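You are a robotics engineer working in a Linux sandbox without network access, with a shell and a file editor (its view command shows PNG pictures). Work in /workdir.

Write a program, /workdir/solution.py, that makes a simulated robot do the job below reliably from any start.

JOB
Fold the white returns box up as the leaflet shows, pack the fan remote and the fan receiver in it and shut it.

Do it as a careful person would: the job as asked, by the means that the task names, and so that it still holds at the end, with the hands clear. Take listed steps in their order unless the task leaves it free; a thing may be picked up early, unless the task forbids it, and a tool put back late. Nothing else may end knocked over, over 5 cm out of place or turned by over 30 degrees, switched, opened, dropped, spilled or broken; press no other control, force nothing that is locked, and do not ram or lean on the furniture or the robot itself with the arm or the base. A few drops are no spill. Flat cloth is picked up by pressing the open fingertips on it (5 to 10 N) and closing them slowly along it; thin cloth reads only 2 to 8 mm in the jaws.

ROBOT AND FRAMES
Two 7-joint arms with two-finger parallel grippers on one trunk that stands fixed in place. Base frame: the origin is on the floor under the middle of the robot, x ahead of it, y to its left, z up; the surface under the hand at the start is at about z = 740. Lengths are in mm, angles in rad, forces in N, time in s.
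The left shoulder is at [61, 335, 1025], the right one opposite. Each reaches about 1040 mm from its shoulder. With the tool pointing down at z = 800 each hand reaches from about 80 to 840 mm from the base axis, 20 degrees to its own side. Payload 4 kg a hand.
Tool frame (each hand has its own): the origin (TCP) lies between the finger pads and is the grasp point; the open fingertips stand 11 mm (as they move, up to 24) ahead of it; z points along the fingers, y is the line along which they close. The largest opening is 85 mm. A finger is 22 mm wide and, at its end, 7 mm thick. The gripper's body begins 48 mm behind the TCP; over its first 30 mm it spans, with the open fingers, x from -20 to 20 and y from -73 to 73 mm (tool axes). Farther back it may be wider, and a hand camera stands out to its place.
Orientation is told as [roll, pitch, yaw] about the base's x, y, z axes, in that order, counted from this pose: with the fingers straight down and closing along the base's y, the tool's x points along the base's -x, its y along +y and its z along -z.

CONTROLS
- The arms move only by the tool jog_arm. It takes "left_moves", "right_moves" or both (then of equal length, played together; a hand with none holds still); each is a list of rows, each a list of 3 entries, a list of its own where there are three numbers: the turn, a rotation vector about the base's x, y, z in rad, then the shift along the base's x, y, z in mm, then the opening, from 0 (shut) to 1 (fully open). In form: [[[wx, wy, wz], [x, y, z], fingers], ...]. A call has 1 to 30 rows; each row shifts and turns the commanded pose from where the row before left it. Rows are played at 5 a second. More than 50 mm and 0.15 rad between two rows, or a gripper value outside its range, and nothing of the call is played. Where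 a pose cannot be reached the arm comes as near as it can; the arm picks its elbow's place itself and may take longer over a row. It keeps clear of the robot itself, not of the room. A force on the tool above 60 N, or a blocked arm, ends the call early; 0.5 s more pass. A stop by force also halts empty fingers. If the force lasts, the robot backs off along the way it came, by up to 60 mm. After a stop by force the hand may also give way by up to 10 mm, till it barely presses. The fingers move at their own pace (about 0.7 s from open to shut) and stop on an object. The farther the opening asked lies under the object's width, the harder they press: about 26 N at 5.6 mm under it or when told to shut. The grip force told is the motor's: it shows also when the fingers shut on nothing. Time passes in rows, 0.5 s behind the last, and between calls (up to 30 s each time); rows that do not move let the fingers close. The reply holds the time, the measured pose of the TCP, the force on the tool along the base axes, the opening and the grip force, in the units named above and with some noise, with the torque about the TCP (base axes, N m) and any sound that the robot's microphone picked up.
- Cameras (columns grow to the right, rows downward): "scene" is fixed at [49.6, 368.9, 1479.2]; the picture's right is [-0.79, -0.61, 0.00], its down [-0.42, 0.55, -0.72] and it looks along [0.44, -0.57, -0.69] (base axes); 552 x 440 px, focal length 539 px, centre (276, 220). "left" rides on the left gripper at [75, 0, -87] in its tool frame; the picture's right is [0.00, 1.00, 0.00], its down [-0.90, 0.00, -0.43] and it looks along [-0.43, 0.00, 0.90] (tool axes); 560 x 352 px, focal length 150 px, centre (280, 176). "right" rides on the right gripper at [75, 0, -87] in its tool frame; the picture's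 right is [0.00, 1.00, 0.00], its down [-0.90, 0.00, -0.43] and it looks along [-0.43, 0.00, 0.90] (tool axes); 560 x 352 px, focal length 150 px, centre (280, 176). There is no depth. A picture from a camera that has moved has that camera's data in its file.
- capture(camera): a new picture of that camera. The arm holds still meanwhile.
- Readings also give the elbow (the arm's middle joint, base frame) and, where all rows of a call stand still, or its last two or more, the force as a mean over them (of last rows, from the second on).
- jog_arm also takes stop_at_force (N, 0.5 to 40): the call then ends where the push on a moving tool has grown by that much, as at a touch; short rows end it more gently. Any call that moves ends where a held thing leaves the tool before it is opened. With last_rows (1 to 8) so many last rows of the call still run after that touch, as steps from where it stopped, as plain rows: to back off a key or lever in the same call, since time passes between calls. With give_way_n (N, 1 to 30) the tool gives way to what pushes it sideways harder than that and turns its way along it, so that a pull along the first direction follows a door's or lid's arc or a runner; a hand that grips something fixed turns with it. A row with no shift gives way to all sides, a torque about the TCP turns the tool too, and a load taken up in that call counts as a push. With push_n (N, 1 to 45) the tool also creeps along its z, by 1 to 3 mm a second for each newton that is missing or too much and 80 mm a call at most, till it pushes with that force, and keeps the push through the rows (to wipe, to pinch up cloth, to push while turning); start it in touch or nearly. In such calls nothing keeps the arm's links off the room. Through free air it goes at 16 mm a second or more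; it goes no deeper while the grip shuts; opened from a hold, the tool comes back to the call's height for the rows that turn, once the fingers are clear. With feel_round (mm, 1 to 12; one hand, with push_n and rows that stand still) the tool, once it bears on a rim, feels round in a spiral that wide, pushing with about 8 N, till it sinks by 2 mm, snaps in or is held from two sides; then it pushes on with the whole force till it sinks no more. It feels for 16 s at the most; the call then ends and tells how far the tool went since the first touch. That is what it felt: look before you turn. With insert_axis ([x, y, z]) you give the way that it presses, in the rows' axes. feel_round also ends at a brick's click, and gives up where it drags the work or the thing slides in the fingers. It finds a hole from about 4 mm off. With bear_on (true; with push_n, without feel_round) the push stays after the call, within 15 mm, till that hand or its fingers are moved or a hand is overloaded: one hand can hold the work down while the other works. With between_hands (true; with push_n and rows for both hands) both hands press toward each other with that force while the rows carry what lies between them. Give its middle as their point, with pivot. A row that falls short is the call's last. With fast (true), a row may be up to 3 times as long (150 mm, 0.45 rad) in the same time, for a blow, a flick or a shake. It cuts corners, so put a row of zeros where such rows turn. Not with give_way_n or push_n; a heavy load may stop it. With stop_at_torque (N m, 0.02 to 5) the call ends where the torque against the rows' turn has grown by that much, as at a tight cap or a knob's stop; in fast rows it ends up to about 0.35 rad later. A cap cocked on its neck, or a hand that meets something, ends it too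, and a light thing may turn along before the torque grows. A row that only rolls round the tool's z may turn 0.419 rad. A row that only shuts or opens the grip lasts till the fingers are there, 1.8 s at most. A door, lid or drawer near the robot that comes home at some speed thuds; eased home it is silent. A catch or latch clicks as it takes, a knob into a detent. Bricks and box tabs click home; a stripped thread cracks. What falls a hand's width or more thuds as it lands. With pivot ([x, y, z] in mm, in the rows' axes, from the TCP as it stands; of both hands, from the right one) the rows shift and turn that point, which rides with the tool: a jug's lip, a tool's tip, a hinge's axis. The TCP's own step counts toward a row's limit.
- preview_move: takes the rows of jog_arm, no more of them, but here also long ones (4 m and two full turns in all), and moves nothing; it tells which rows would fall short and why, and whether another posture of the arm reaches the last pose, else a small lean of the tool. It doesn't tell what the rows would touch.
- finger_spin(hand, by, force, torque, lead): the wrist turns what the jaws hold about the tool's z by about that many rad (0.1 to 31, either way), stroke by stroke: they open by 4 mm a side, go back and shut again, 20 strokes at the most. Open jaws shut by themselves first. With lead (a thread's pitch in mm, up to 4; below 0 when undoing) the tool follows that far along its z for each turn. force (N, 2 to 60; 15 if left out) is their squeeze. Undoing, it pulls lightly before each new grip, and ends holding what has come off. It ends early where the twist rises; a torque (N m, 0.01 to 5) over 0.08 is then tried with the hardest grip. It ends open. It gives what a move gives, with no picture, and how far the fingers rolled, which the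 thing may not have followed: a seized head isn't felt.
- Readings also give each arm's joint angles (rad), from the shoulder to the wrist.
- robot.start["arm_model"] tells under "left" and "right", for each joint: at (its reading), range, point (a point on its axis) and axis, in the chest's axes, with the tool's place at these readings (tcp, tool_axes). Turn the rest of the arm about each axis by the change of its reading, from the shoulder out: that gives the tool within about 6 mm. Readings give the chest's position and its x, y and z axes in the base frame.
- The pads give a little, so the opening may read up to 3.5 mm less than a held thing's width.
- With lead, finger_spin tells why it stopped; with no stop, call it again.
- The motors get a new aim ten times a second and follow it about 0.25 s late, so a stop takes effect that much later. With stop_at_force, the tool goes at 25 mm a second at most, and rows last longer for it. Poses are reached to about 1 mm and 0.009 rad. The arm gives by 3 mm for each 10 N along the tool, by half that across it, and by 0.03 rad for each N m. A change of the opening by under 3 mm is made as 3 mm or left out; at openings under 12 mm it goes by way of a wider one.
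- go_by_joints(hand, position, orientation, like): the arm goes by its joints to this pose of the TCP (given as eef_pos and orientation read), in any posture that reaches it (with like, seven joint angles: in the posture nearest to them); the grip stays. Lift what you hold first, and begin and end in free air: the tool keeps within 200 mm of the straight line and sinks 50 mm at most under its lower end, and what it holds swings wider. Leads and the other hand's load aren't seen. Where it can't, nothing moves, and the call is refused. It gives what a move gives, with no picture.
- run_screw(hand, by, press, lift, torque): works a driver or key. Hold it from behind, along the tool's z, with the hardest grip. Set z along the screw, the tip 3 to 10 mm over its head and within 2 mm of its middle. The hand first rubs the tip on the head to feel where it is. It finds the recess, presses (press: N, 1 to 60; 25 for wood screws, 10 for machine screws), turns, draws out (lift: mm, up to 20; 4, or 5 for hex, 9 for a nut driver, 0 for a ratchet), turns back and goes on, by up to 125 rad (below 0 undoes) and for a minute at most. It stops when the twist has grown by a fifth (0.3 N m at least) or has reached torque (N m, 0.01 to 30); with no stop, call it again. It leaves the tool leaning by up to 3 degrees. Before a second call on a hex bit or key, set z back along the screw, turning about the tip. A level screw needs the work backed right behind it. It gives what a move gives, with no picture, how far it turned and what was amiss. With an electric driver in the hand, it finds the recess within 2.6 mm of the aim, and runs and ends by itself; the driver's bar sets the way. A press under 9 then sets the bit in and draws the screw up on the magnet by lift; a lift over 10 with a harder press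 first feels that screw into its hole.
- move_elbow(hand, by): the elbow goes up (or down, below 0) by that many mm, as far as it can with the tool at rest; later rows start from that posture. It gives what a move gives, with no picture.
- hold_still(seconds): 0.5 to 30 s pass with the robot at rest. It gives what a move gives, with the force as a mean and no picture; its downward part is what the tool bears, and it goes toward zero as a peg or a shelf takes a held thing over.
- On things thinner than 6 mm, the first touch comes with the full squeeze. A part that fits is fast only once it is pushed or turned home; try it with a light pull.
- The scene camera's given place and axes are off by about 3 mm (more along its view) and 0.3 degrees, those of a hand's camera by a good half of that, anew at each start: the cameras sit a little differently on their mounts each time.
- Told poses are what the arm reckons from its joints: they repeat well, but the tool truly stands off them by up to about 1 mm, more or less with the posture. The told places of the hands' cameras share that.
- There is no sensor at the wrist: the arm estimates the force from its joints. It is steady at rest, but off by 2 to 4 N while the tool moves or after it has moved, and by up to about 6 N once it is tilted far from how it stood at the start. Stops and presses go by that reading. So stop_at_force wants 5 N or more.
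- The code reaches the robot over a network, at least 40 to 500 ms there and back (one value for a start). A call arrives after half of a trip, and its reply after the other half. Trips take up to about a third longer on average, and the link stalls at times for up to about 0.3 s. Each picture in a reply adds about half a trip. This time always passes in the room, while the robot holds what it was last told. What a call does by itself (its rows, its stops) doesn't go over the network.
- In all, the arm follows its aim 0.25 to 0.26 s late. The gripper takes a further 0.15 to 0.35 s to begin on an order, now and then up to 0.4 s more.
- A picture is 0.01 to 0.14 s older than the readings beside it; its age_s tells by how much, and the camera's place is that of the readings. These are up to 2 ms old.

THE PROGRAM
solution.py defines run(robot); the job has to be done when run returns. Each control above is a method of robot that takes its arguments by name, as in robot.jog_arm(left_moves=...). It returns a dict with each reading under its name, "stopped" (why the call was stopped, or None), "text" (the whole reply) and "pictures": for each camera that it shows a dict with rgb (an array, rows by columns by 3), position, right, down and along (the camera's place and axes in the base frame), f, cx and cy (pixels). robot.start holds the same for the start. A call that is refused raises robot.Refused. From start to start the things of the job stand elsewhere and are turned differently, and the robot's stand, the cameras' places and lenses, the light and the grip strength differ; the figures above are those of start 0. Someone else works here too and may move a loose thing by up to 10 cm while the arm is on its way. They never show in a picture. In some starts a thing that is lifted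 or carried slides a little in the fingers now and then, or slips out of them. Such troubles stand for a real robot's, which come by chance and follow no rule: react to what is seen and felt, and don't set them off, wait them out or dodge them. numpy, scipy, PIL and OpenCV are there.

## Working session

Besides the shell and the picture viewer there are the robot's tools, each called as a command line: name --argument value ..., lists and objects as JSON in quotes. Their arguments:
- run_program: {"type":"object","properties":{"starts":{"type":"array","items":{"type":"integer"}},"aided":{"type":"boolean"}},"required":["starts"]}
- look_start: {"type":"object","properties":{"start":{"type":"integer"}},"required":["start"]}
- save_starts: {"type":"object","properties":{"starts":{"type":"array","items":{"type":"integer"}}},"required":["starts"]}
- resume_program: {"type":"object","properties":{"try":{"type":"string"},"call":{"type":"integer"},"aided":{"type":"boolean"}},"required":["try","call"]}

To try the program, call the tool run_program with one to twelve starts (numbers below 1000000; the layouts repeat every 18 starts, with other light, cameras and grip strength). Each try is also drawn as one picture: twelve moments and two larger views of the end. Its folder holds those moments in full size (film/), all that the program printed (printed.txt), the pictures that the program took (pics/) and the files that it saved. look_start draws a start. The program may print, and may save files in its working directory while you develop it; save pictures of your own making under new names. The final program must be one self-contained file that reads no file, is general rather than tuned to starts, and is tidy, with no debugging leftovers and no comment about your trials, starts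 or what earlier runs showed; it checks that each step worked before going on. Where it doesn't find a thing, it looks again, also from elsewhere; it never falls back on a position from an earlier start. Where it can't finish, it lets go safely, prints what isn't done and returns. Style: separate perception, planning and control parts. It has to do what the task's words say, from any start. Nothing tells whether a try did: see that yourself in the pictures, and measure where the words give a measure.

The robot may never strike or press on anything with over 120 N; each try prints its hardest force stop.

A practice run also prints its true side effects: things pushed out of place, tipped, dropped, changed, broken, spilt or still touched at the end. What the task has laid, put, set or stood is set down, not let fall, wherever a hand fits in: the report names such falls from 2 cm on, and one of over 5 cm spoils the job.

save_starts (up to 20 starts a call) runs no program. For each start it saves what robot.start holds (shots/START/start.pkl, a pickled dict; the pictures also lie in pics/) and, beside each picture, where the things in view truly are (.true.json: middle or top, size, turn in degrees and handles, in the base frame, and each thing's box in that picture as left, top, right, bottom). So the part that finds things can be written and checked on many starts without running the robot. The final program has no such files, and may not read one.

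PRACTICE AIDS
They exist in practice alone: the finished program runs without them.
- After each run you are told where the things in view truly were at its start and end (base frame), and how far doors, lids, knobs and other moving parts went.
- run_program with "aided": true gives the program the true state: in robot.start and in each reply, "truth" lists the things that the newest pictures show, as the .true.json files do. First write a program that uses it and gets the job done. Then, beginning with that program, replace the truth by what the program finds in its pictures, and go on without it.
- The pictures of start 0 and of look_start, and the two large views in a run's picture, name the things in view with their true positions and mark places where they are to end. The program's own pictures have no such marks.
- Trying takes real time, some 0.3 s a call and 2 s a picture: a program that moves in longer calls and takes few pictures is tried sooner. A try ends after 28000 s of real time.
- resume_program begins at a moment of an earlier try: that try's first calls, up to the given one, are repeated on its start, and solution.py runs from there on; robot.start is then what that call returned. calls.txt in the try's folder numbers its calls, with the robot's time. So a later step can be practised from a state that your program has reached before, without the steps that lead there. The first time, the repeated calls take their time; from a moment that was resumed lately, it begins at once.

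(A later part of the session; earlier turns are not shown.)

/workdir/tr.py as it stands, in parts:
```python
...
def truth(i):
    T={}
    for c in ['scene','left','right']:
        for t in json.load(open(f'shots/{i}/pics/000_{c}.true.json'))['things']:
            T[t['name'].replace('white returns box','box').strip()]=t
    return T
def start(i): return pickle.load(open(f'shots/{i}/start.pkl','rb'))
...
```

```bash
cd /workdir; cat > geo.py <<'E'
from tr import *
from collections import defaultdict
D=defaultdict(list)
for i in range(18):
    T=truth(i); b=T['box']; c=np.array(b['centre'][:2])
    if 'box inner wall' not in T or 'box lid flap' not in T: print(i,'miss',list(T)); continue
    d=np.array(T['box lid flap']['centre'][:2])-np.array(T['box inner wall']['centre'][:2]); v=d/np.linalg.norm(d); u=np.array([v[1],-v[0]])
    print(i,np.degrees(np.arctan2(u[1],u[0])),b['yaw'])
    for k,t in T.items():
        if not k.startswith('box '): continue
        for f in ['centre','pivot','top','handles']:
            if f in t:
                p=np.array(t[f]).reshape(-1)[:2]-c
                D[k,f].append([p@u,p@v])
for k,v in D.items():
    print(k,np.mean(v,0).round(1),np.std(v,0).round(1))
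for i in range(18):
    s=start(i); print(i,s['left_eef_pos'],s['right_eef_pos'],s['left_orientation'],s['right_orientation'],s['pictures']['scene']['position'],s['pictures']['scene']['f'],s['pictures']['left']['f'],s['pictures']['right']['f'],s['pictures']['scene']['rgb'].shape,s['pictures']['left']['rgb'].shape)
E
python3 geo.py; pip list 2>/dev/null
```

```text
0 139.26261112279005 139.0
1 miss ['box', 'fan remote', 'box inside', 'fan receiver', 'box back wall', 'box right back ear', 'box lid', 'box right lid wing', 'box right side', 'box left back ear', 'box left lid wing', 'box lid flap', 'box left side', 'box right front ear', 'box front wall', 'box wall top']
2 miss ['box', 'fan remote', 'box inside', 'fan receiver', 'box left lid wing', 'box lid', 'box left back ear', 'box leaflet', 'box lid flap', 'box back wall', 'box right lid wing', 'box left side', 'box right back ear', 'box right side', 'box left front ear', 'box front wall']
3 miss ['box', 'fan remote', 'box inside', 'fan receiver', 'box lid', 'box back wall', 'box left lid wing', 'box right lid wing', 'box lid flap', 'box left back ear', 'box right back ear', 'box left side', 'box right side', 'box front wall', 'box leaflet', 'box left front ear']
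4 -158.47739989209293 -158.0
5 -152.4279001629393 -152.0
6 miss ['box', 'fan remote', 'box inside', 'fan receiver', 'box left side', 'box left back ear', 'box leaflet', 'box back wall', 'box inner wall', 'box left front ear', 'box left lid wing', 'box wall top', 'box front wall', 'box lid', 'box right side', 'box right back ear']
7 miss ['box', 'fan remote', 'box inside', 'fan receiver', 'box back wall', 'box right side', 'box right back ear', 'box inner wall', 'box front wall', 'box left side', 'box left back ear', 'box lid', 'box right front ear', 'box wall top', 'box right lid wing', 'box left front ear']
8 miss ['box', 'fan remote', 'box inside', 'fan receiver', 'box lid', 'box back wall', 'box left lid wing', 'box right lid wing', 'box left back ear', 'box lid flap', 'box right back ear', 'box left side', 'box right side', 'box front wall', 'box right front ear', 'box left front ear']
9 166.20692018413354 166.0
10 miss ['box', 'fan remote', 'box inside', 'fan receiver', 'box left side', 'box back wall', 'box left back ear', 'box front wall', 'box right side', 'box left front ear', 'box wall top', 'box right back ear', 'box lid', 'box inner wall', 'box right front ear', 'box left lid wing']
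11 miss ['box', 'fan remote', 'box inside', 'fan receiver', 'box left lid wing', 'box lid', 'box lid flap', 'box left back ear', 'box back wall', 'box right lid wing', 'box right back ear', 'box left side', 'box right side', 'box leaflet', 'box left front ear', 'box front wall']
12 miss ['box', 'fan remote', 'box inside', 'fan receiver', 'box left back ear', 'box back wall', 'box left side', 'box left lid wing', 'box lid', 'box leaflet', 'box right back ear', 'box left front ear', 'box front wall', 'box right side', 'box right lid wing', 'box lid flap']
13 -170.92954346393165 -171.0
14 149.78867761416518 150.0
15 miss ['box', 'fan remote', 'box inside', 'fan receiver', 'box left back ear', 'box left lid wing', 'box back wall', 'box lid', 'box left side', 'box lid flap', 'box leaflet', 'box right back ear', 'box right lid wing', 'box left front ear', 'box right side', 'box front wall']
16 miss ['box', 'fan remote', 'box inside', 'fan receiver', 'box left side', 'box back wall', 'box front wall', 'box left back ear', 'box left front ear', 'box wall top', 'box right side', 'box inner wall', 'box right back ear', 'box right front ear', 'box lid', 'box left lid wing']
17 miss ['box', 'fan remote', 'box inside', 'fan receiver', 'box left side', 'box left front ear', 'box left back ear', 'box front wall', 'box back wall', 'box right front ear', 'box wall top', 'box inner wall', 'box right side', 'box left lid wing', 'box right back ear', 'box lid']
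('box inside', 'top') [0.  1.7] [0.5 0.4]
('box back wall', 'centre') [ -0.2 103.4] [0.6 0.4]
('box back wall', 'pivot') [-0.3 76.8] [0.5 0.3]
('box right back ear', 'centre') [113.1 102.7] [0.4 0.2]
('box right back ear', 'pivot') [113.6  73.6] [0.4 0.4]
('box right back ear', 'handles') [108.6 125.4] [0.5 0.2]
('box lid', 'centre') [-2.000e-01  2.015e+02] [0.3 0.3]
('box lid', 'pivot') [  0.  129.5] [0.3 0.3]
('box left back ear', 'centre') [-113.   102.4] [0.4 0.5]
('box left back ear', 'pivot') [-113.7   73.3] [0.5 0.5]
('box left back ear', 'handles') [-102.7  125.2] [0.6 0.5]
('box right side', 'centre') [113.2   0. ] [0.6 0.3]
('box right side', 'pivot') [86.6  0.2] [0.3 0.3]
('box left side', 'centre') [-1.132e+02 -1.000e-01] [0.3 0.2]
('box left side', 'pivot') [-86.5  -0.2] [0.4 0.4]
('box right front ear', 'centre') [ 113.6 -102.8] [0. 0.]
('box right front ear', 'pivot') [114.4 -73.1] [0. 0.]
('box right front ear', 'handles') [ 109.1 -125.1] [0. 0.]
('box right lid wing', 'centre') [102.  204.5] [0.4 0.4]
('box right lid wing', 'pivot') [ 81.8 201.4] [0.6 0.3]
('box right lid wing', 'handles') [118.7 217.2] [0.5 0.3]
('box left lid wing', 'centre') [-102.6  204.5] [0.4 0.4]
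('box left lid wing', 'pivot') [-82.2 201.4] [0.3 0.3]
('box left lid wing', 'handles') [-119.3  217.3] [0.5 0.5]
('box front wall', 'centre') [ 1.000e-01 -1.029e+02] [0.2 0.1]
('box front wall', 'pivot') [  0.1 -76.4] [0.6 0.3]
('box inner wall', 'centre') [-1.000e-01 -1.626e+02] [0.4 0.5]
('box inner wall', 'pivot') [ 1.000e-01 -1.363e+02] [0.6 0.4]
('box inner wall', 'handles') [-1.000e-01 -1.806e+02] [0.5 0.2]
('box lid flap', 'centre') [-1.000e-01  2.947e+02] [0.4 0.3]
('box lid flap', 'pivot') [ -0.3 272.7] [0.4 0.3]
('box lid flap', 'handles') [ -0.4 309.9] [0.6 0.2]
('box leaflet', 'centre') [-307.3    0.7] [ 44.8 143.6]
('box left front ear', 'centre') [-113.  -102.5] [0.6 0.3]
('box left front ear', 'pivot') [-113.6  -73.2] [0.5 0.1]
('box left front ear', 'handles') [-102.6 -125.2] [0.7 0.2]
('box wall top', 'centre') [  -0.3 -132.9] [0. 0.]
('box wall top', 'pivot') [-1.000e-01 -1.298e+02] [0. 0.]
0 [530.8, 116.8, 1006.9] [464.0, -283.7, 1030.5] [0.0, -0.004, -0.002] [0.0, 0.0, -0.003] [  49.6  368.9 1479.2] 539.3 150.0 150.0 (440, 552, 3) (352, 560, 3)
1 [452.6, 83.2, 1066.6] [437.7, -321.3, 1048.1] [0.0, 0.0, -0.002] [0.002, 0.0, -0.002] [ 460.9  206.5 1780.4] 452.4 150.0 150.0 (440, 552, 3) (352, 560, 3)
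2 [485.3, 543.3, 1031.0] [517.9, -461.3, 974.2] [0.002, -0.002, 0.0] [0.0, 0.0, 0.002] [ 129.2  271.3 1890.4] 594.8 150.0 150.0 (440, 552, 3) (352, 560, 3)
3 [543.2, -4.9, 1072.9] [440.9, -584.7, 1052.3] [0.0, 0.0, 0.0] [-0.002, 0.0, 0.0] [ 136.4  -57.6 1854.5] 587.2 150.0 150.0 (440, 552, 3) (352, 560, 3)
4 [447.8, 105.9, 1072.1] [494.6, -420.1, 1081.0] [0.0, 0.0, 0.0] [0.0, 0.0, 0.0] [ 208.1 -926.8 1946.7] 596.1 150.0 150.0 (440, 552, 3) (352, 560, 3)
5 [517.4, 164.4, 1006.0] [515.6, -170.7, 986.5] [0.0, 0.002, -0.002] [0.0, 0.0, 0.0] [ 296.7 -769.2 1470.4] 519.5 150.0 150.0 (440, 552, 3) (352, 560, 3)
6 [444.7, 118.7, 1045.4] [484.1, -247.4, 1070.5] [0.0, -0.002, 0.0] [0.0, 0.0, -0.001] [ 209.  -793.8 1504.3] 438.0 150.0 150.0 (440, 552, 3) (352, 560, 3)
7 [531.5, 111.3, 981.8] [462.3, -284.8, 1024.7] [0.002, 0.002, 0.0] [0.002, 0.0, 0.0] [ 161.5  -27.1 1775.5] 527.9 150.0 150.0 (440, 552, 3) (352, 560, 3)
8 [435.4, 148.5, 1057.6] [523.2, -345.0, 1007.1] [0.0, 0.0, 0.0] [0.003, 0.0, -0.002] [ 255.7  -42.1 1766. ] 454.2 150.0 150.0 (440, 552, 3) (352, 560, 3)
9 [542.2, 36.5, 1062.4] [494.9, -577.8, 984.0] [0.0, 0.0, 0.0] [0.0, 0.0, -0.002] [  85.7  -43.6 1813.2] 540.2 150.0 150.0 (440, 552, 3) (352, 560, 3)
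10 [523.4, 144.4, 1020.0] [489.8, -235.5, 998.2] [-0.002, -0.002, -0.002] [0.0, -0.002, -0.002] [ 106.8  302.3 1611.2] 464.3 150.0 150.0 (440, 552, 3) (352, 560, 3)
11 [510.5, 479.0, 1014.3] [503.8, -558.6, 978.7] [0.0, 0.0, 0.0] [0.0, 0.0, 0.0] [ 161.2  204.  1882.3] 604.4 150.0 150.0 (440, 552, 3) (352, 560, 3)
12 [507.8, 193.8, 1004.6] [499.9, -211.9, 973.9] [0.0, 0.0, 0.0] [0.002, 0.002, -0.002] [  63.1  -57.8 1771.1] 492.1 150.0 150.0 (440, 552, 3) (352, 560, 3)
13 [510.6, 186.4, 994.0] [554.8, -292.3, 973.4] [0.0, 0.0, 0.0] [0.0, 0.0, 0.0] [ 133.8  -46.1 1764. ] 578.3 150.0 150.0 (440, 552, 3) (352, 560, 3)
14 [501.4, 210.7, 1041.1] [499.0, -335.9, 983.0] [0.002, 0.0, 0.002] [0.0, 0.0, -0.002] [ 183.2 -229.1 1808.6] 446.0 150.0 150.0 (440, 552, 3) (352, 560, 3)
15 [435.3, 147.4, 1048.8] [511.4, -363.1, 995.8] [0.0, 0.0, 0.0] [0.0, -0.002, 0.0] [  -13.9 -1399.7  1933.1] 604.4 150.0 150.0 (440, 552, 3) (352, 560, 3)
16 [531.0, 334.2, 980.6] [451.3, -87.5, 1051.7] [0.0, -0.002, 0.0] [0.0, 0.0, -0.002] [  69.1  276.8 2068.4] 567.9 150.0 150.0 (440, 552, 3) (352, 560, 3)
17 [487.2, 239.0, 1008.6] [526.1, -136.1, 1029.8] [0.002, 0.0, -0.004] [0.002, 0.0, 0.0] [ 115.1   29.4 1726.3] 532.1 150.0 150.0 (440, 552, 3) (352, 560, 3)
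```

```bash
cd /workdir; cat > geo2.py <<'E'
from tr import *
import cv2
from collections import defaultdict
D=defaultdict(list)
acc=[]
for i in range(18):
    T=truth(i); b=T['box']; c=np.array(b['centre'][:2])
    a=np.radians(b['yaw']); u=np.array([np.cos(a),np.sin(a)]); v=np.array([-u[1],u[0]])
    for k,t in T.items():
        if not k.startswith('box '): continue
        for f in ['centre','pivot','top','handles']:
            if f in t:
                p=np.array(t[f]).reshape(-1)[:2]-c
                D[k,f].append([p@u,p@v])
    if 'box leaflet' in T: print(i,T['box leaflet'])
    if i in (1,6): print(T['box wall top'])
    s=start(i); p=s['pictures']['scene']
    U,V=np.meshgrid(np.arange(-170,170,0.5),np.arange(340,-220,-0.5))
    P=np.dstack([c[0]+U*u[0]+V*v[0],c[1]+U*u[1]+V*v[1],U*0+743])-np.array(p['position'])
    z=P@np.array(p['along']); x=P@np.array(p['right'])/z*p['f']+p['cx']-.5; y=P@np.array(p['down'])/z*p['f']+p['cy']-.5
    acc.append(cv2.remap(p['rgb'],x.astype('f4'),y.astype('f4'),cv2.INTER_CUBIC))
for k,v in sorted(D.items()):
    print(k,len(v),np.mean(v,0).round(1),np.std(v,0).round(1))
from PIL import Image
Image.fromarray(np.hstack([acc[0],acc[3],acc[13]])).save('v/rect.png')
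E
python3 geo2.py; python3 -c "import scipy,cv2,numpy;print(scipy.__version__,cv2.__version__,numpy.__version__)"; python3 -c "import mujoco"; python3 -c "import matplotlib"; which gcc g++ cc
```

```text
{'name': 'white returns box wall top', 'centre': [609.0, -135.0, 741.0], 'moves': 'turns', 'axis': [0.82, -0.57, 0.0], 'pivot': [607.0, -138.0, 741.0], 'now': -0.0, 'shut_open': [90.0, 0.0], 'box': [322, 172, 362, 212]}
2 {'name': 'box leaflet', 'centre': [730.0, -401.0, 873.0], 'size': [420.0, 193.0, 265.0], 'yaw': -96.0, 'tilt': 0, 'foot_top_z': [740.0, 1005.0], 'box': [168, 184, 430, 352]}
3 {'name': 'box leaflet', 'centre': [720.0, -309.0, 873.0], 'size': [420.0, 193.0, 265.0], 'yaw': -86.0, 'tilt': 0, 'foot_top_z': [740.0, 1005.0], 'box': [299, 191, 536, 335]}
4 {'name': 'box leaflet', 'centre': [722.0, -387.0, 873.0], 'size': [420.0, 193.0, 265.0], 'yaw': -73.0, 'tilt': 0, 'foot_top_z': [740.0, 1005.0], 'box': [212, 159, 396, 295]}
6 {'name': 'box leaflet', 'centre': [727.0, -239.0, 873.0], 'size': [420.0, 193.0, 265.0], 'yaw': -88.0, 'tilt': 0, 'foot_top_z': [740.0, 1005.0], 'box': [205, 180, 390, 308]}
{'name': 'white returns box wall top', 'centre': [370.0, -78.0, 741.0], 'moves': 'turns', 'axis': [0.99, 0.11, 0.0], 'pivot': [370.0, -82.0, 741.0], 'now': -0.0, 'shut_open': [90.0, 0.0], 'box': [346, 41, 355, 123]}
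9 {'name': 'box leaflet', 'centre': [739.0, -332.0, 873.0], 'size': [420.0, 193.0, 265.0], 'yaw': -87.0, 'tilt': 0, 'foot_top_z': [740.0, 1005.0], 'box': [292, 194, 560, 352]}
11 {'name': 'box leaflet', 'centre': [825.0, -375.0, 873.0], 'size': [420.0, 193.0, 265.0], 'yaw': -87.0, 'tilt': 0, 'foot_top_z': [740.0, 1005.0], 'box': [268, 220, 441, 352]}
12 {'name': 'box leaflet', 'centre': [736.0, -259.0, 873.0], 'size': [420.0, 193.0, 265.0], 'yaw': -106.0, 'tilt': 0, 'foot_top_z': [740.0, 1005.0], 'box': [120, 180, 354, 352]}
13 {'name': 'box leaflet', 'centre': [775.0, -159.0, 873.0], 'size': [420.0, 193.0, 265.0], 'yaw': -105.0, 'tilt': 0, 'foot_top_z': [740.0, 1005.0], 'box': [233, 176, 437, 352]}
14 {'name': 'box leaflet', 'centre': [717.0, -151.0, 873.0], 'size': [420.0, 193.0, 265.0], 'yaw': -75.0, 'tilt': 0, 'foot_top_z': [740.0, 1005.0], 'box': [264, 171, 560, 352]}
15 {'name': 'box leaflet', 'centre': [744.0, -220.0, 873.0], 'size': [420.0, 193.0, 265.0], 'yaw': -78.0, 'tilt': 0, 'foot_top_z': [740.0, 1005.0], 'box': [250, 179, 536, 352]}
('box back wall', 'centre') 18 [  0.2 103.2] [0.8 0.4]
('box back wall', 'pivot') 18 [ 0.1 76.5] [0.6 0.4]
('box front wall', 'centre') 15 [-1.000e-01 -1.032e+02] [0.8 0.3]
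('box front wall', 'pivot') 15 [ -0.1 -76.6] [0.7 0.3]
('box inner wall', 'centre') 11 [  -0.6 -162.7] [0.9 0.5]
('box inner wall', 'handles') 11 [  -0.5 -180.8] [0.8 0.3]
('box inner wall', 'pivot') 11 [  -0.4 -136.5] [0.8 0.4]
('box inside', 'top') 18 [0.1 1.5] [0.5 0.5]
('box leaflet', 'centre') 10 [-320.3   39.9] [ 39.8 114.1]
('box left back ear', 'centre') 18 [-112.8  102.6] [0.6 0.8]
('box left back ear', 'handles') 18 [-102.2  125.3] [0.9 0.6]
('box left back ear', 'pivot') 18 [-113.6   73.3] [0.6 0.8]
('box left front ear', 'centre') 16 [-113.2 -102.3] [0.5 0.6]
('box left front ear', 'handles') 16 [-102.9 -125. ] [0.8 0.6]
('box left front ear', 'pivot') 16 [-113.8  -73. ] [0.5 0.7]
('box left lid wing', 'centre') 17 [-102.   204.6] [1.3 0.7]
('box left lid wing', 'handles') 17 [-118.8  217.2] [1.4 0.8]
('box left lid wing', 'pivot') 17 [-81.8 201.3] [1.2 0.7]
('box left side', 'centre') 18 [-1.131e+02  1.000e-01] [0.3 0.8]
('box left side', 'pivot') 18 [-86.4  -0. ] [0.4 0.6]
('box lid', 'centre') 18 [  0.3 201.3] [1.1 0.4]
('box lid', 'pivot') 18 [  0.3 129.4] [0.7 0.4]
('box lid flap', 'centre') 13 [2.000e-01 2.945e+02] [1.7 0.4]
('box lid flap', 'handles') 13 [1.000e-01 3.096e+02] [1.9 0.4]
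('box lid flap', 'pivot') 13 [2.000e-01 2.726e+02] [1.7 0.4]
('box right back ear', 'centre') 18 [113.3 102.3] [0.7 0.8]
('box right back ear', 'handles') 18 [109. 125.] [0.8 0.7]
('box right back ear', 'pivot') 18 [113.9  72.9] [0.5 0.8]
('box right front ear', 'centre') 7 [ 112.7 -103. ] [0.9 0.6]
('box right front ear', 'handles') 7 [ 108.2 -125.9] [0.9 0.8]
('box right front ear', 'pivot') 7 [113.5 -73.7] [0.7 0.8]
('box right lid wing', 'centre') 14 [102.5 204.3] [1.1 0.7]
('box right lid wing', 'handles') 14 [119.2 216.9] [1.3 0.8]
('box right lid wing', 'pivot') 14 [ 82.2 201.1] [1.3 0.6]
('box right side', 'centre') 16 [113.2  -0.4] [0.5 0.8]
('box right side', 'pivot') 16 [86.6 -0.3] [0.4 0.7]
('box wall top', 'centre') 7 [  -0.5 -133.5] [1.  0.3]
('box wall top', 'pivot') 7 [  -0.3 -129.9] [1.1 0.3]
1.16.1 4.12.0 2.3.5Traceback (most recent call last):
  File "<string>", line 1, in <module>
    import matplotlib
ModuleNotFoundError: No module named 'matplotlib'
which: no gcc in (/usr/local/sbin:/usr/local/bin:/usr/sbin:/usr/bin:/sbin:/bin)
which: no g++ in (/usr/local/sbin:/usr/local/bin:/usr/sbin:/usr/bin:/sbin:/bin)
which: no cc in (/usr/local/sbin:/usr/local/bin:/usr/sbin:/usr/bin:/sbin:/bin)
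```

View /workdir/v/rect.png

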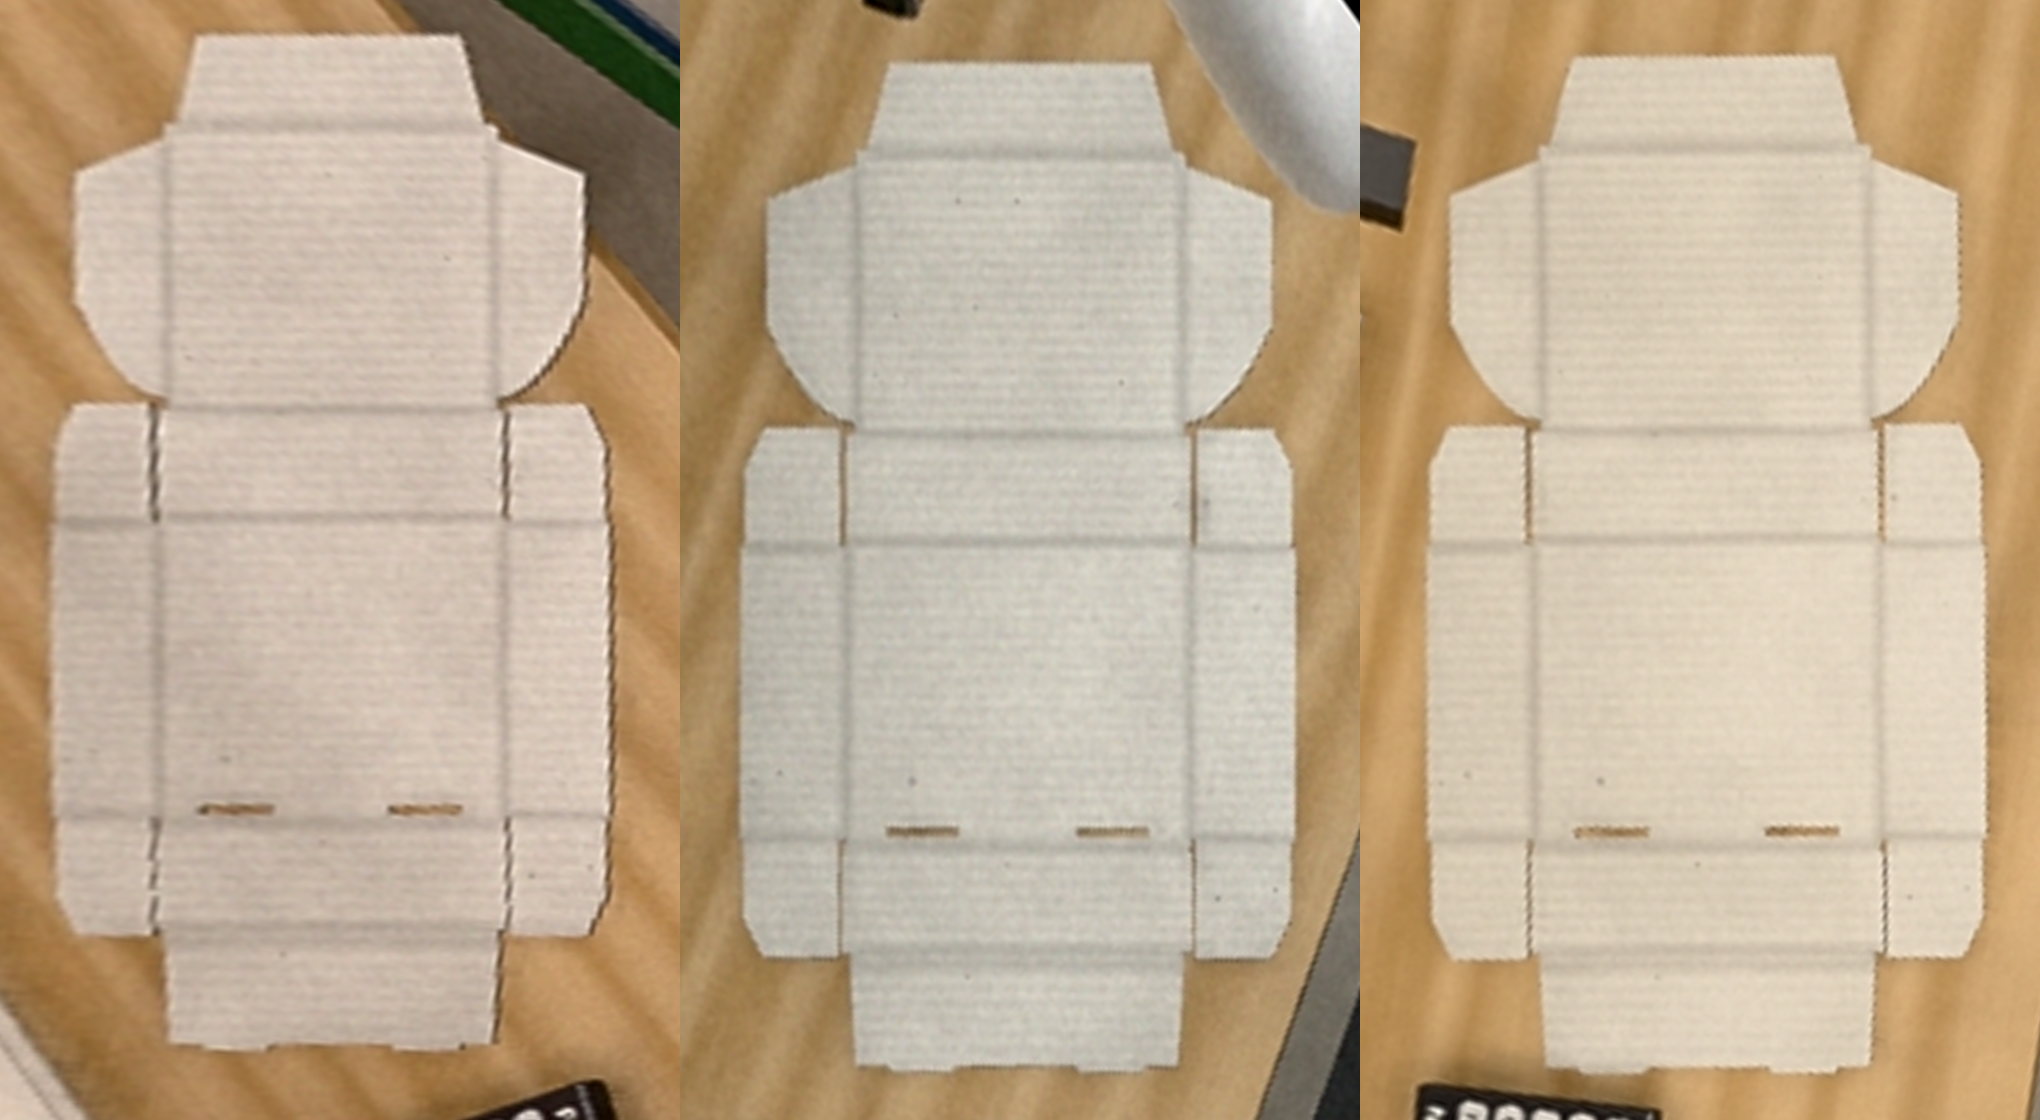

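```bash
cd /workdir; python3 -c "import mujoco; print(mujoco.__version__)"; python3 -c "import numba" ; python3 -c "import skimage"; python3 - <<'E'
from tr import *
for i in [0,3,13]:
    T=truth(i)
    print(i,list(T))
print(truth(3)['box leaflet'])
E
```

```text
3.10.0
0 ['box', 'fan remote', 'box inside', 'fan receiver', 'box back wall', 'box right back ear', 'box lid', 'box left back ear', 'box right side', 'box left side', 'box right front ear', 'box right lid wing', 'box left lid wing', 'box front wall', 'box inner wall', 'box lid flap']
3 ['box', 'fan remote', 'box inside', 'fan receiver', 'box lid', 'box back wall', 'box left lid wing', 'box right lid wing', 'box lid flap', 'box left back ear', 'box right back ear', 'box left side', 'box right side', 'box front wall', 'box leaflet', 'box left front ear']
13 ['box', 'fan remote', 'box inside', 'fan receiver', 'box left back ear', 'box left lid wing', 'box back wall', 'box lid', 'box left side', 'box leaflet', 'box lid flap', 'box right lid wing', 'box right back ear', 'box left front ear', 'box inner wall', 'box right side']
{'name': 'box leaflet', 'centre': [720.0, -309.0, 873.0], 'size': [420.0, 193.0, 265.0], 'yaw': -86.0, 'tilt': 0, 'foot_top_z': [740.0, 1005.0], 'box': [299, 191, 536, 335]}Traceback (most recent call last):
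  File "<string>", line 1, in <module>
    import numba
ModuleNotFoundError: No module named 'numba'
Traceback (most recent call last):
  File "<string>", line 1, in <module>
    import skimage
ModuleNotFoundError: No module named 'skimage'
```

look_start --start 13

```text
time: 0.0
left_eef_pos: [510.6, 186.4, 994.0]
left_orientation: [0.0, 0.0, 0.0]
left_ft_force: [0.0, 0.0, 0.0]
left_ft_torque: [0.0, 0.0, 0.0]
left_width: 85.2
left_gripper_force: 0.1
left_joint angles: [-0.201, 0.569, -0.845, 1.454, 0.429, 1.311, 2.466]
left_elbow: [277.0, 381.8, 1381.9]
right_eef_pos: [554.8, -292.3, 973.4]
right_orientation: [0.0, 0.0, 0.0]
right_ft_force: [0.0, 0.0, 0.0]
right_ft_torque: [0.0, 0.0, 0.0]
right_width: 85.2
right_gripper_force: 0.1
right_joint angles: [-0.497, 0.744, -1.089, 1.405, 0.656, 1.381, 2.541]
right_elbow: [302.1, -470.9, 1338.0]
chest position: [0.1, -0.1, 1024.8]
chest axes: [[1.0, 0.0, 0.0], [0.0, 1.0, 0.0], [0.0, 0.0, 1.0]]
pictures: runs/002_start13/pics/000_scene.png, runs/002_start13/pics/000_right.png, runs/002_start13/pics/000_left.png
```

```bash
cd /workdir; mkdir -p dev; cat > dev/lib0.py <<'E'
import numpy as np, pickle
from scipy.spatial.transform import Rotation as Rot
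from PIL import Image
R0=np.diag([-1.,1.,-1.])
def A(*x): return np.array(x,float)
def unit(v): v=np.asarray(v,float); return v/np.linalg.norm(v)
def rot(axis,deg): return Rot.from_rotvec(unit(axis)*np.radians(deg)).as_matrix()
def frame(z,y):
    z=unit(z); y=unit(y-z*(z@y)); return np.column_stack([np.cross(y,z),y,z])
H=('left','right')
class Bot:
    def __init__(s,robot):
        s.r=robot; s.last=robot.start; s.cmd={}; s.g={}; s.truth={}
        s.note(robot.start)
        for h in H: s.sync(h); s.g[h]=min(1,s.last[h+'_width']/85)
    def note(s,rep):
        s.last=rep
        t=rep.get('truth')
        if t:
            if isinstance(t,dict): t=t.get('things',t)
            for x in t: s.truth[x['name'].replace('white returns box','').strip() or 'box']=x
        return rep
    def pose(s,h): return A(*s.last[h+'_eef_pos']), Rot.from_euler('xyz',s.last[h+'_orientation']).as_matrix()@R0
    def sync(s,h): s.cmd[h]=s.pose(h)
    def force(s,h): return A(*s.last[h+'_ft_force'])
    def angles(s): return {k:t['now'] for k,t in s.truth.items() if 'now' in t and abs(t['now'])>0.5}
    def go(s,left=None,right=None,step=40,astep=0.13,**kw):
        """each: list of (p,R,g) waypoints of equal length"""
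        W={h:w for h,w in (('left',left),('right',right)) if w is not None}
        W={h:([w] if isinstance(w,tuple) else w) for h,w in W.items()}
        rows={h:[] for h in W}; cur={h:s.cmd[h]+(s.g[h],) for h in W}; ends={h:[] for h in W}
        for i in range(max(map(len,W.values()))):
            n=1; seg={}
            for h in W:
                p,R,g=W[h][min(i,len(W[h])-1)]
                p=cur[h][0] if p is None else p; R=cur[h][1] if R is None else R; g=cur[h][2] if g is None else g
                w=Rot.from_matrix(R@cur[h][1].T).as_rotvec(); d=p-cur[h][0]
                n=max(n,int(np.ceil(np.linalg.norm(d)/step)),int(np.ceil(np.linalg.norm(w)/astep))); seg[h]=(w,d,g,cur[h]); cur[h]=(p,R,g)
            for h in W:
                w,d,g,c=seg[h]
                for k in range(1,n+1):
                    rows[h].append([(w/n).tolist(),(d/n).tolist(),float(g)])
                    ends[h].append((c[0]+d*k/n,Rot.from_rotvec(w*k/n).as_matrix()@c[1],g))
        N=len(next(iter(rows.values())))
        for a in range(0,N,30):
            rep=s.note(s.r.jog_arm(**{h+'_moves':rows[h][a:a+30] for h in W},**kw))
            for h in W:
                e=ends[h][min(a+29,N-1)]; s.cmd[h]=e[:2]; s.g[h]=e[2]
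            if rep['stopped']:
                print('STOP',rep['stopped'])
                for h in W: s.sync(h)
                break
        return rep
    def show(s,tag=''):
        out=f"[{tag}] t={s.last['time']}"
        for h in H:
            p,R=s.pose(h); out+=f" {h[0]}: err{(p-s.cmd[h][0]).round(1)} a{np.degrees(Rot.from_matrix(R@s.cmd[h][1].T).magnitude()):.1f} F{s.force(h)} w{s.last[h+'_width']}"
        print(out,s.angles())
    def cap(s,c): return s.note(s.r.capture(camera=c))['pictures'][c]
def boxframe(b):
    t=b.truth['box']; a=np.radians(t['yaw']); B=rot([0,0,1],t['yaw']); return A(t['centre'][0],t['centre'][1],740.),B
E
cat > dev/e1.py <<'E'
def run(robot):
    b=Bot(robot)
    print(robot.start.keys(), type(robot.start['truth']))
    n=rot([0,0,1],-15)
    # look at leaflet
    for yy in (-90,90):
        R=n@rot([0,1,0],-35)@R0
        rep=b.go(right=(A(775,-159,0)+n@A(-70,yy,985),R,1.)); b.show('leaf'); print(rep['pictures'].keys())
    print(rep['text'])
    b.go(right=(A(450,-120,980),R0,1.),left=(A(450,250,1000),R0,1.))
    # left camera looks at right gripper
    Rl=rot([1,0,0],-80)@R0
    b.go(left=(A(500,40,1000),Rl,1.)); b.show('l')
    b.go(right=(A(450,-120,980),rot([0,0,1],90)@R0,1.)); b.cap('left'); b.cap('scene')
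    b.go(right=[(None,None,0.)]*5); b.cap('left'); b.cap('scene'); b.show()
E
cat dev/lib0.py dev/e1.py > solution.py
```

```text
(no output)
```

run_program --starts '[13]' --aided true

```text
start 13: the program crashed; ended at 17 s after 10 calls; force stops 0; side effects: none; picture: runs/003_start13/film.png
truly, at the start (base frame, mm): white returns box middle [430.0, -179.0, 741.0], turned -171.0 degrees; fan remote middle [478.0, 55.0, 748.0], turned -88.0 degrees; white returns box inside top [431.0, -181.0, 743.0], turned -171.0 degrees; fan receiver middle [676.0, 151.0, 749.0], turned -62.0 degrees; white returns box left back ear middle [558.0, -262.0, 741.0], turned to 0.0 degrees (shut 90.0, open 0.0); white returns box left lid wing middle [564.0, -365.0, 741.0], turned to 0.0 degrees (shut 90.0, open 0.0); white returns box back wall middle [447.0, -281.0, 741.0], turned to -0.0 degrees (shut 90.0, open 0.0); white returns box lid middle [462.0, -378.0, 741.0], turned to 0.0 degrees (shut 90.0, open 0.0); white returns box left side middle [542.0, -161.0, 741.0], turned to -0.0 degrees (shut 90.0, open 0.0); box leaflet middle [775.0, -159.0, 873.0], turned -105.0 degrees; white returns box lid flap middle [477.0, -470.0, 741.0], turned to 0.0 degrees (shut 90.0, open 0.0); white returns box right lid wing middle [362.0, -397.0, 741.0], turned to 0.0 degrees (shut 90.0, open 0.0); white returns box right back ear middle [335.0, -298.0, 741.0], turned to 0.0 degrees (shut 90.0, open 0.0); white returns box left front ear middle [526.0, -60.0, 741.0], turned to -0.0 degrees (shut 90.0, open 0.0); white returns box inner wall middle [405.0, -19.0, 741.0], turned to -0.0 degrees (shut 90.0, open 0.0); white returns box right side middle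 [319.0, -197.0, 741.0], turned to -0.0 degrees (shut 90.0, open 0.0)
truly, at the end (base frame, mm): white returns box middle [430.0, -179.0, 741.0], turned -171.0 degrees; fan remote middle [478.0, 55.0, 748.0], turned -88.0 degrees; white returns box inside top [431.0, -181.0, 743.0], turned -171.0 degrees; fan receiver middle [676.0, 151.0, 749.0], turned -62.0 degrees; white returns box front wall middle [414.0, -77.0, 741.0], turned to -0.0 degrees (shut 90.0, open 0.0); white returns box wall top middle [409.0, -48.0, 741.0], turned to -0.0 degrees (shut 90.0, open 0.0); white returns box left front ear middle [526.0, -60.0, 741.0], turned to -0.0 degrees (shut 90.0, open 0.0); white returns box left side middle [542.0, -161.0, 741.0], turned to -0.0 degrees (shut 90.0, open 0.0); white returns box inner wall middle [405.0, -19.0, 741.0], turned to -0.0 degrees (shut 90.0, open 0.0); white returns box right front ear middle [303.0, -96.0, 741.0], turned to -0.0 degrees (shut 90.0, open 0.0); white returns box right side middle [319.0, -197.0, 741.0], turned to -0.0 degrees (shut 90.0, open 0.0); white returns box back wall middle [447.0, -281.0, 741.0], turned to -0.0 degrees (shut 90.0, open 0.0); white returns box left back ear middle [558.0, -262.0, 741.0], turned to 0.0 degrees (shut 90.0, open 0.0); white returns box right back ear middle [335.0, -298.0, 741.0], turned to 0.0 degrees (shut 90.0, open 0.0); white returns box lid middle [462.0, -378.0, 741.0], turned to 0.0 degrees (shut 90.0, open 0.0); box leaflet middle [775.0, -159.0, 873.0], turned -105.0 degrees
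truly, parts that move: white returns box left back ear turns from 90 (shut) to 0 (open) degrees: 0 at the start, 0 to 0 on the way, 0 at the end; white returns box left lid wing turns from 90 (shut) to 0 (open) degrees: 0 at the start, 0 to 0 on the way, 0 at the end; white returns box back wall turns from 90 (shut) to 0 (open) degrees: -0 at the start, -0 to -0 on the way, -0 at the end; white returns box lid turns from 90 (shut) to 0 (open) degrees: 0 at the start, 0 to 0 on the way, 0 at the end; white returns box left side turns from 90 (shut) to 0 (open) degrees: -0 at the start, -0 to -0 on the way, -0 at the end; white returns box lid flap turns from 90 (shut) to 0 (open) degrees: 0 at the start, 0 to 0 on the way, 0 at the end; white returns box right lid wing turns from 90 (shut) to 0 (open) degrees: 0 at the start, 0 to 0 on the way, 0 at the end; white returns box right back ear turns from 90 (shut) to 0 (open) degrees: 0 at the start, 0 to 0 on the way, 0 at the end
dict_keys(['stopped', 'text', 'time', 'left_eef_pos', 'left_orientation', 'left_ft_force', 'left_ft_torque', 'left_width', 'left_gripper_force', 'left_joint angles', 'left_elbow', 'right_eef_pos', 'right_orientation', 'right_ft_force', 'right_ft_torque', 'right_width', 'right_gripper_force', 'right_joint angles', 'right_elbow', 'chest position', 'chest axes', 'truth', 'pictures', 'arm_model']) <class 'list'>
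[leaf] t=1.8 l: err[0. 0. 0.] a0.0 F[0.8 1.3 0.4] w85.2 r: err[-0.5 -0.6 -0.8] a0.2 F[-0.5 -2.8 -0.7] w85.2 {}
dict_keys([])
[leaf] t=4.2 l: err[ 0.  -0.1  0.1] a0.0 F[0.9 0.7 0.5] w85.2 r: err[ 0.  -0.9  0.8] a0.1 F[-1.   0.7 -1.4] w85.2 {}
dict_keys([])
time: 4.2
left_eef_pos: [510.6, 186.3, 994.1]
left_orientation: [0.0, 0.0, 0.0]
left_ft_force: [0.9, 0.7, 0.5]
left_ft_torque: [-0.15, 0.1, -0.07]
left_width: 85.2
left_gripper_force: 0.1
left_joint angles: [-0.199, 0.569, -0.845, 1.454, 0.431, 1.311, 2.466]
left_elbow: [277.0, 381.8, 1381.9]
right_eef_pos: [730.7, -54.8, 985.8]
right_orientation: [0.0, -0.611, -0.264]
right_ft_force: [-1.0, 0.7, -1.4]
right_ft_torque: [-0.12, -0.39, 0.04]
right_width: 85.2
right_gripper_force: 0.0
right_joint angles: [0.267, 0.873, -0.712, 1.068, 1.143, 1.171, 1.801]
right_elbow: [370.1, -252.0, 1299.1]
right joints allow a turn about the tool's z of: [5.934, -1.222]
chest position: [0.1, -0.1, 1024.8]
chest axes: [[1.0, 0.0, 0.0], [0.0, 1.0, 0.0], [0.0, 0.0, 1.0]]
[l] t=9.2 l: err[-0.5 -0.8  0.7] a0.2 F[-1.1  0.8 -2. ] w85.2 r: err[-0.1 -1.5  0.8] a0.1 F[-0.1 -0.5 -1.6] w85.2 {}
Traceback (most recent call last):
  File "solution.py", line 76, in run
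    b.go(right=[(None,None,0.)]*5); b.cap('left'); b.cap('scene'); b.show()
                                                                   ~~~~~~^^
  File "solution.py", line 55, in show
    out=f"[{tag}] t={s.last['time']}"
                     ~~~~~~^^^^^^^^
KeyError: 'time'
```

```bash
cd /workdir; python3 - <<'E'
s=open('dev/lib0.py').read()
s=s.replace("        s.last=rep\n","        if 'time' in rep: s.last=rep\n")
open('dev/lib0.py','w').write(s)
s=open('dev/e1.py').read()
s=s.replace("print(rep['pictures'].keys())","b.cap('right')").replace("b.show('l')","b.show('l'); b.cap('left')").replace("    print(rep['text'])\n","")
s+='''    b.go(right=(A(450,-120,980),R0,0.)); print(b.r.capture(camera='left').keys())
    b.go(right=(A(430,-60,1000),rot([0,0,1],90)@R0,0.)); b.cap('left')
    b.go(right=[(None,None,0.25)]*5); b.cap('left'); b.show()
'''
open('dev/e1.py','w').write(s)
E
cat dev/lib0.py dev/e1.py > solution.py; cat runs/003_start13/calls.txt; ls runs/003_start13 runs/003_start13/*/
```

```text
1 1.8 s jog_arm
2 4.2 s jog_arm
3 6.4 s jog_arm
4 9.2 s jog_arm
5 13.3 s jog_arm
6 13.4 s capture
7 13.6 s capture
8 16.3 s jog_arm
9 16.4 s capture
10 16.6 s capture
runs/003_start13:
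calls.txt
film
film.png
pics
printed.txt
solution.py

runs/003_start13/film/:
00_0s.png
01_0s.png
02_6s.png
03_6s.png
04_13s.png
05_13s.png
06_14s.png
07_14s.png
08_17s.png
09_17s.png
10_17s.png
11_17s.png

runs/003_start13/pics/:
000_left.json
000_left.png
000_right.json
000_right.png
000_scene.json
000_scene.png
008_left.json
008_left.png
009_scene.json
009_scene.png
011_left.json
011_left.png
012_scene.json
012_scene.png
```

run_program --starts '[13]' --aided true

```text
start 13: the program ran to its end; ended at 27 s after 19 calls; force stops 0; side effects: none; picture: runs/004_start13/film.png
truly, at the start (base frame, mm): white returns box middle [430.0, -179.0, 741.0], turned -171.0 degrees; fan remote middle [478.0, 55.0, 748.0], turned -88.0 degrees; white returns box inside top [431.0, -181.0, 743.0], turned -171.0 degrees; fan receiver middle [676.0, 151.0, 749.0], turned -62.0 degrees; white returns box left back ear middle [558.0, -262.0, 741.0], turned to 0.0 degrees (shut 90.0, open 0.0); white returns box left lid wing middle [564.0, -365.0, 741.0], turned to 0.0 degrees (shut 90.0, open 0.0); white returns box back wall middle [447.0, -281.0, 741.0], turned to -0.0 degrees (shut 90.0, open 0.0); white returns box lid middle [462.0, -378.0, 741.0], turned to 0.0 degrees (shut 90.0, open 0.0); white returns box left side middle [542.0, -161.0, 741.0], turned to -0.0 degrees (shut 90.0, open 0.0); box leaflet middle [775.0, -159.0, 873.0], turned -105.0 degrees; white returns box lid flap middle [477.0, -470.0, 741.0], turned to 0.0 degrees (shut 90.0, open 0.0); white returns box right lid wing middle [362.0, -397.0, 741.0], turned to 0.0 degrees (shut 90.0, open 0.0); white returns box right back ear middle [335.0, -298.0, 741.0], turned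 to 0.0 degrees (shut 90.0, open 0.0); white returns box left front ear middle [526.0, -60.0, 741.0], turned to -0.0 degrees (shut 90.0, open 0.0); white returns box inner wall middle [405.0, -19.0, 741.0], turned to -0.0 degrees (shut 90.0, open 0.0); white returns box right side middle [319.0, -197.0, 741.0], turned to -0.0 degrees (shut 90.0, open 0.0)
truly, at the end (base frame, mm): white returns box middle [430.0, -179.0, 741.0], turned -171.0 degrees; fan remote middle [478.0, 55.0, 748.0], turned -88.0 degrees; white returns box inside top [431.0, -181.0, 743.0], turned -171.0 degrees; fan receiver middle [676.0, 151.0, 749.0], turned -62.0 degrees; white returns box front wall middle [414.0, -77.0, 741.0], turned to -0.0 degrees (shut 90.0, open 0.0); white returns box wall top middle [409.0, -48.0, 741.0], turned to -0.0 degrees (shut 90.0, open 0.0); white returns box inner wall middle [405.0, -19.0, 741.0], turned to -0.0 degrees (shut 90.0, open 0.0); white returns box left front ear middle [526.0, -60.0, 741.0], turned to -0.0 degrees (shut 90.0, open 0.0); white returns box right front ear middle [303.0, -96.0, 741.0], turned to -0.0 degrees (shut 90.0, open 0.0); white returns box left side middle [542.0, -161.0, 741.0], turned to -0.0 degrees (shut 90.0, open 0.0); white returns box right side middle [319.0, -197.0, 741.0], turned to -0.0 degrees (shut 90.0, open 0.0); white returns box back wall middle [447.0, -281.0, 741.0], turned to -0.0 degrees (shut 90.0, open 0.0); white returns box left back ear middle [558.0, -262.0, 741.0], turned to 0.0 degrees (shut 90.0, open 0.0); white returns box right back ear middle [335.0, -298.0, 741.0], turned to 0.0 degrees (shut 90.0, open 0.0); box leaflet middle [775.0, -159.0, 873.0], turned -105.0 degrees; white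 returns box lid middle [462.0, -378.0, 741.0], turned to 0.0 degrees (shut 90.0, open 0.0)
truly, parts that move: white returns box left back ear turns from 90 (shut) to 0 (open) degrees: 0 at the start, 0 to 0 on the way, 0 at the end; white returns box left lid wing turns from 90 (shut) to 0 (open) degrees: 0 at the start, 0 to 0 on the way, 0 at the end; white returns box back wall turns from 90 (shut) to 0 (open) degrees: -0 at the start, -0 to -0 on the way, -0 at the end; white returns box lid turns from 90 (shut) to 0 (open) degrees: 0 at the start, 0 to 0 on the way, 0 at the end; white returns box left side turns from 90 (shut) to 0 (open) degrees: -0 at the start, -0 to -0 on the way, -0 at the end; white returns box lid flap turns from 90 (shut) to 0 (open) degrees: 0 at the start, 0 to 0 on the way, 0 at the end; white returns box right lid wing turns from 90 (shut) to 0 (open) degrees: 0 at the start, 0 to 0 on the way, 0 at the end; white returns box right back ear turns from 90 (shut) to 0 (open) degrees: 0 at the start, 0 to 0 on the way, 0 at the end
dict_keys(['stopped', 'text', 'time', 'left_eef_pos', 'left_orientation', 'left_ft_force', 'left_ft_torque', 'left_width', 'left_gripper_force', 'left_joint angles', 'left_elbow', 'right_eef_pos', 'right_orientation', 'right_ft_force', 'right_ft_torque', 'right_width', 'right_gripper_force', 'right_joint angles', 'right_elbow', 'chest position', 'chest axes', 'truth', 'pictures', 'arm_model']) <class 'list'>
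[leaf] t=1.8 l: err[0. 0. 0.] a0.0 F[0.8 1.3 0.4] w85.2 r: err[-0.5 -0.6 -0.8] a0.2 F[-0.5 -2.8 -0.7] w85.2 {}
[leaf] t=4.4 l: err[ 0.  -0.1  0. ] a0.0 F[0.8 1.  0.1] w85.2 r: err[-0.1 -0.9  0.3] a0.1 F[-2.4  0.  -0.9] w85.2 {}
[l] t=10.4 l: err[-0.8 -0.5  1.5] a0.2 F[-1.   1.8 -1. ] w85.2 r: err[-0.2 -0.3 -0.1] a0.3 F[-0.4 -1.5  0. ] w85.2 {}
[] t=17.1 l: err[-0.8 -0.2  0.6] a0.3 F[-0.7  1.7 -0.4] w85.2 r: err[-1.  -0.3 -0.6] a2.8 F[-0.4  0.7  0.1] w0.0 {}
dict_keys(['stopped', 'text', 'taken', 'truth', 'pictures'])
[] t=26.3 l: err[-0.8 -0.2  0.6] a0.3 F[ 0.9  0.9 -1. ] w85.2 r: err[-0.4  0.  -1. ] a2.7 F[ 0.  -1.8 -0.6] w20.8 {}
```

```bash
cd /workdir; ls runs/004_start13/pics/*.png; cat > mont.py <<'E'
import sys
from PIL import Image
def mont(files,out,cols=2,scale=1.0):
    ims=[Image.open(f).convert('RGB') for f in files]
    ims=[i.resize((int(i.width*scale),int(i.height*scale)),Image.LANCZOS) for i in ims]
    w=max(i.width for i in ims); h=max(i.height for i in ims)
    W=Image.new('RGB',(w*cols,h*((len(ims)+cols-1)//cols)))
    for k,i in enumerate(ims): W.paste(i,(w*(k%cols),h*(k//cols)))
    W.save(out)
if __name__=='__main__':
    mont(sys.argv[4:],sys.argv[1],int(sys.argv[2]),float(sys.argv[3]))
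E
python3 mont.py v/m.png 2 1.6 $(ls runs/004_start13/pics/*_right.png | tail -2) $(ls runs/004_start13/pics/*_left.png | tail -5 | sed -n '1p;2p;4p;5p')
```

```text
runs/004_start13/pics/000_left.png
runs/004_start13/pics/000_right.png
runs/004_start13/pics/000_scene.png
runs/004_start13/pics/002_right.png
runs/004_start13/pics/004_right.png
runs/004_start13/pics/008_left.png
runs/004_start13/pics/011_left.png
runs/004_start13/pics/012_scene.png
runs/004_start13/pics/014_left.png
runs/004_start13/pics/015_scene.png
runs/004_start13/pics/017_left.png
runs/004_start13/pics/020_left.png
runs/004_start13/pics/022_left.png
```

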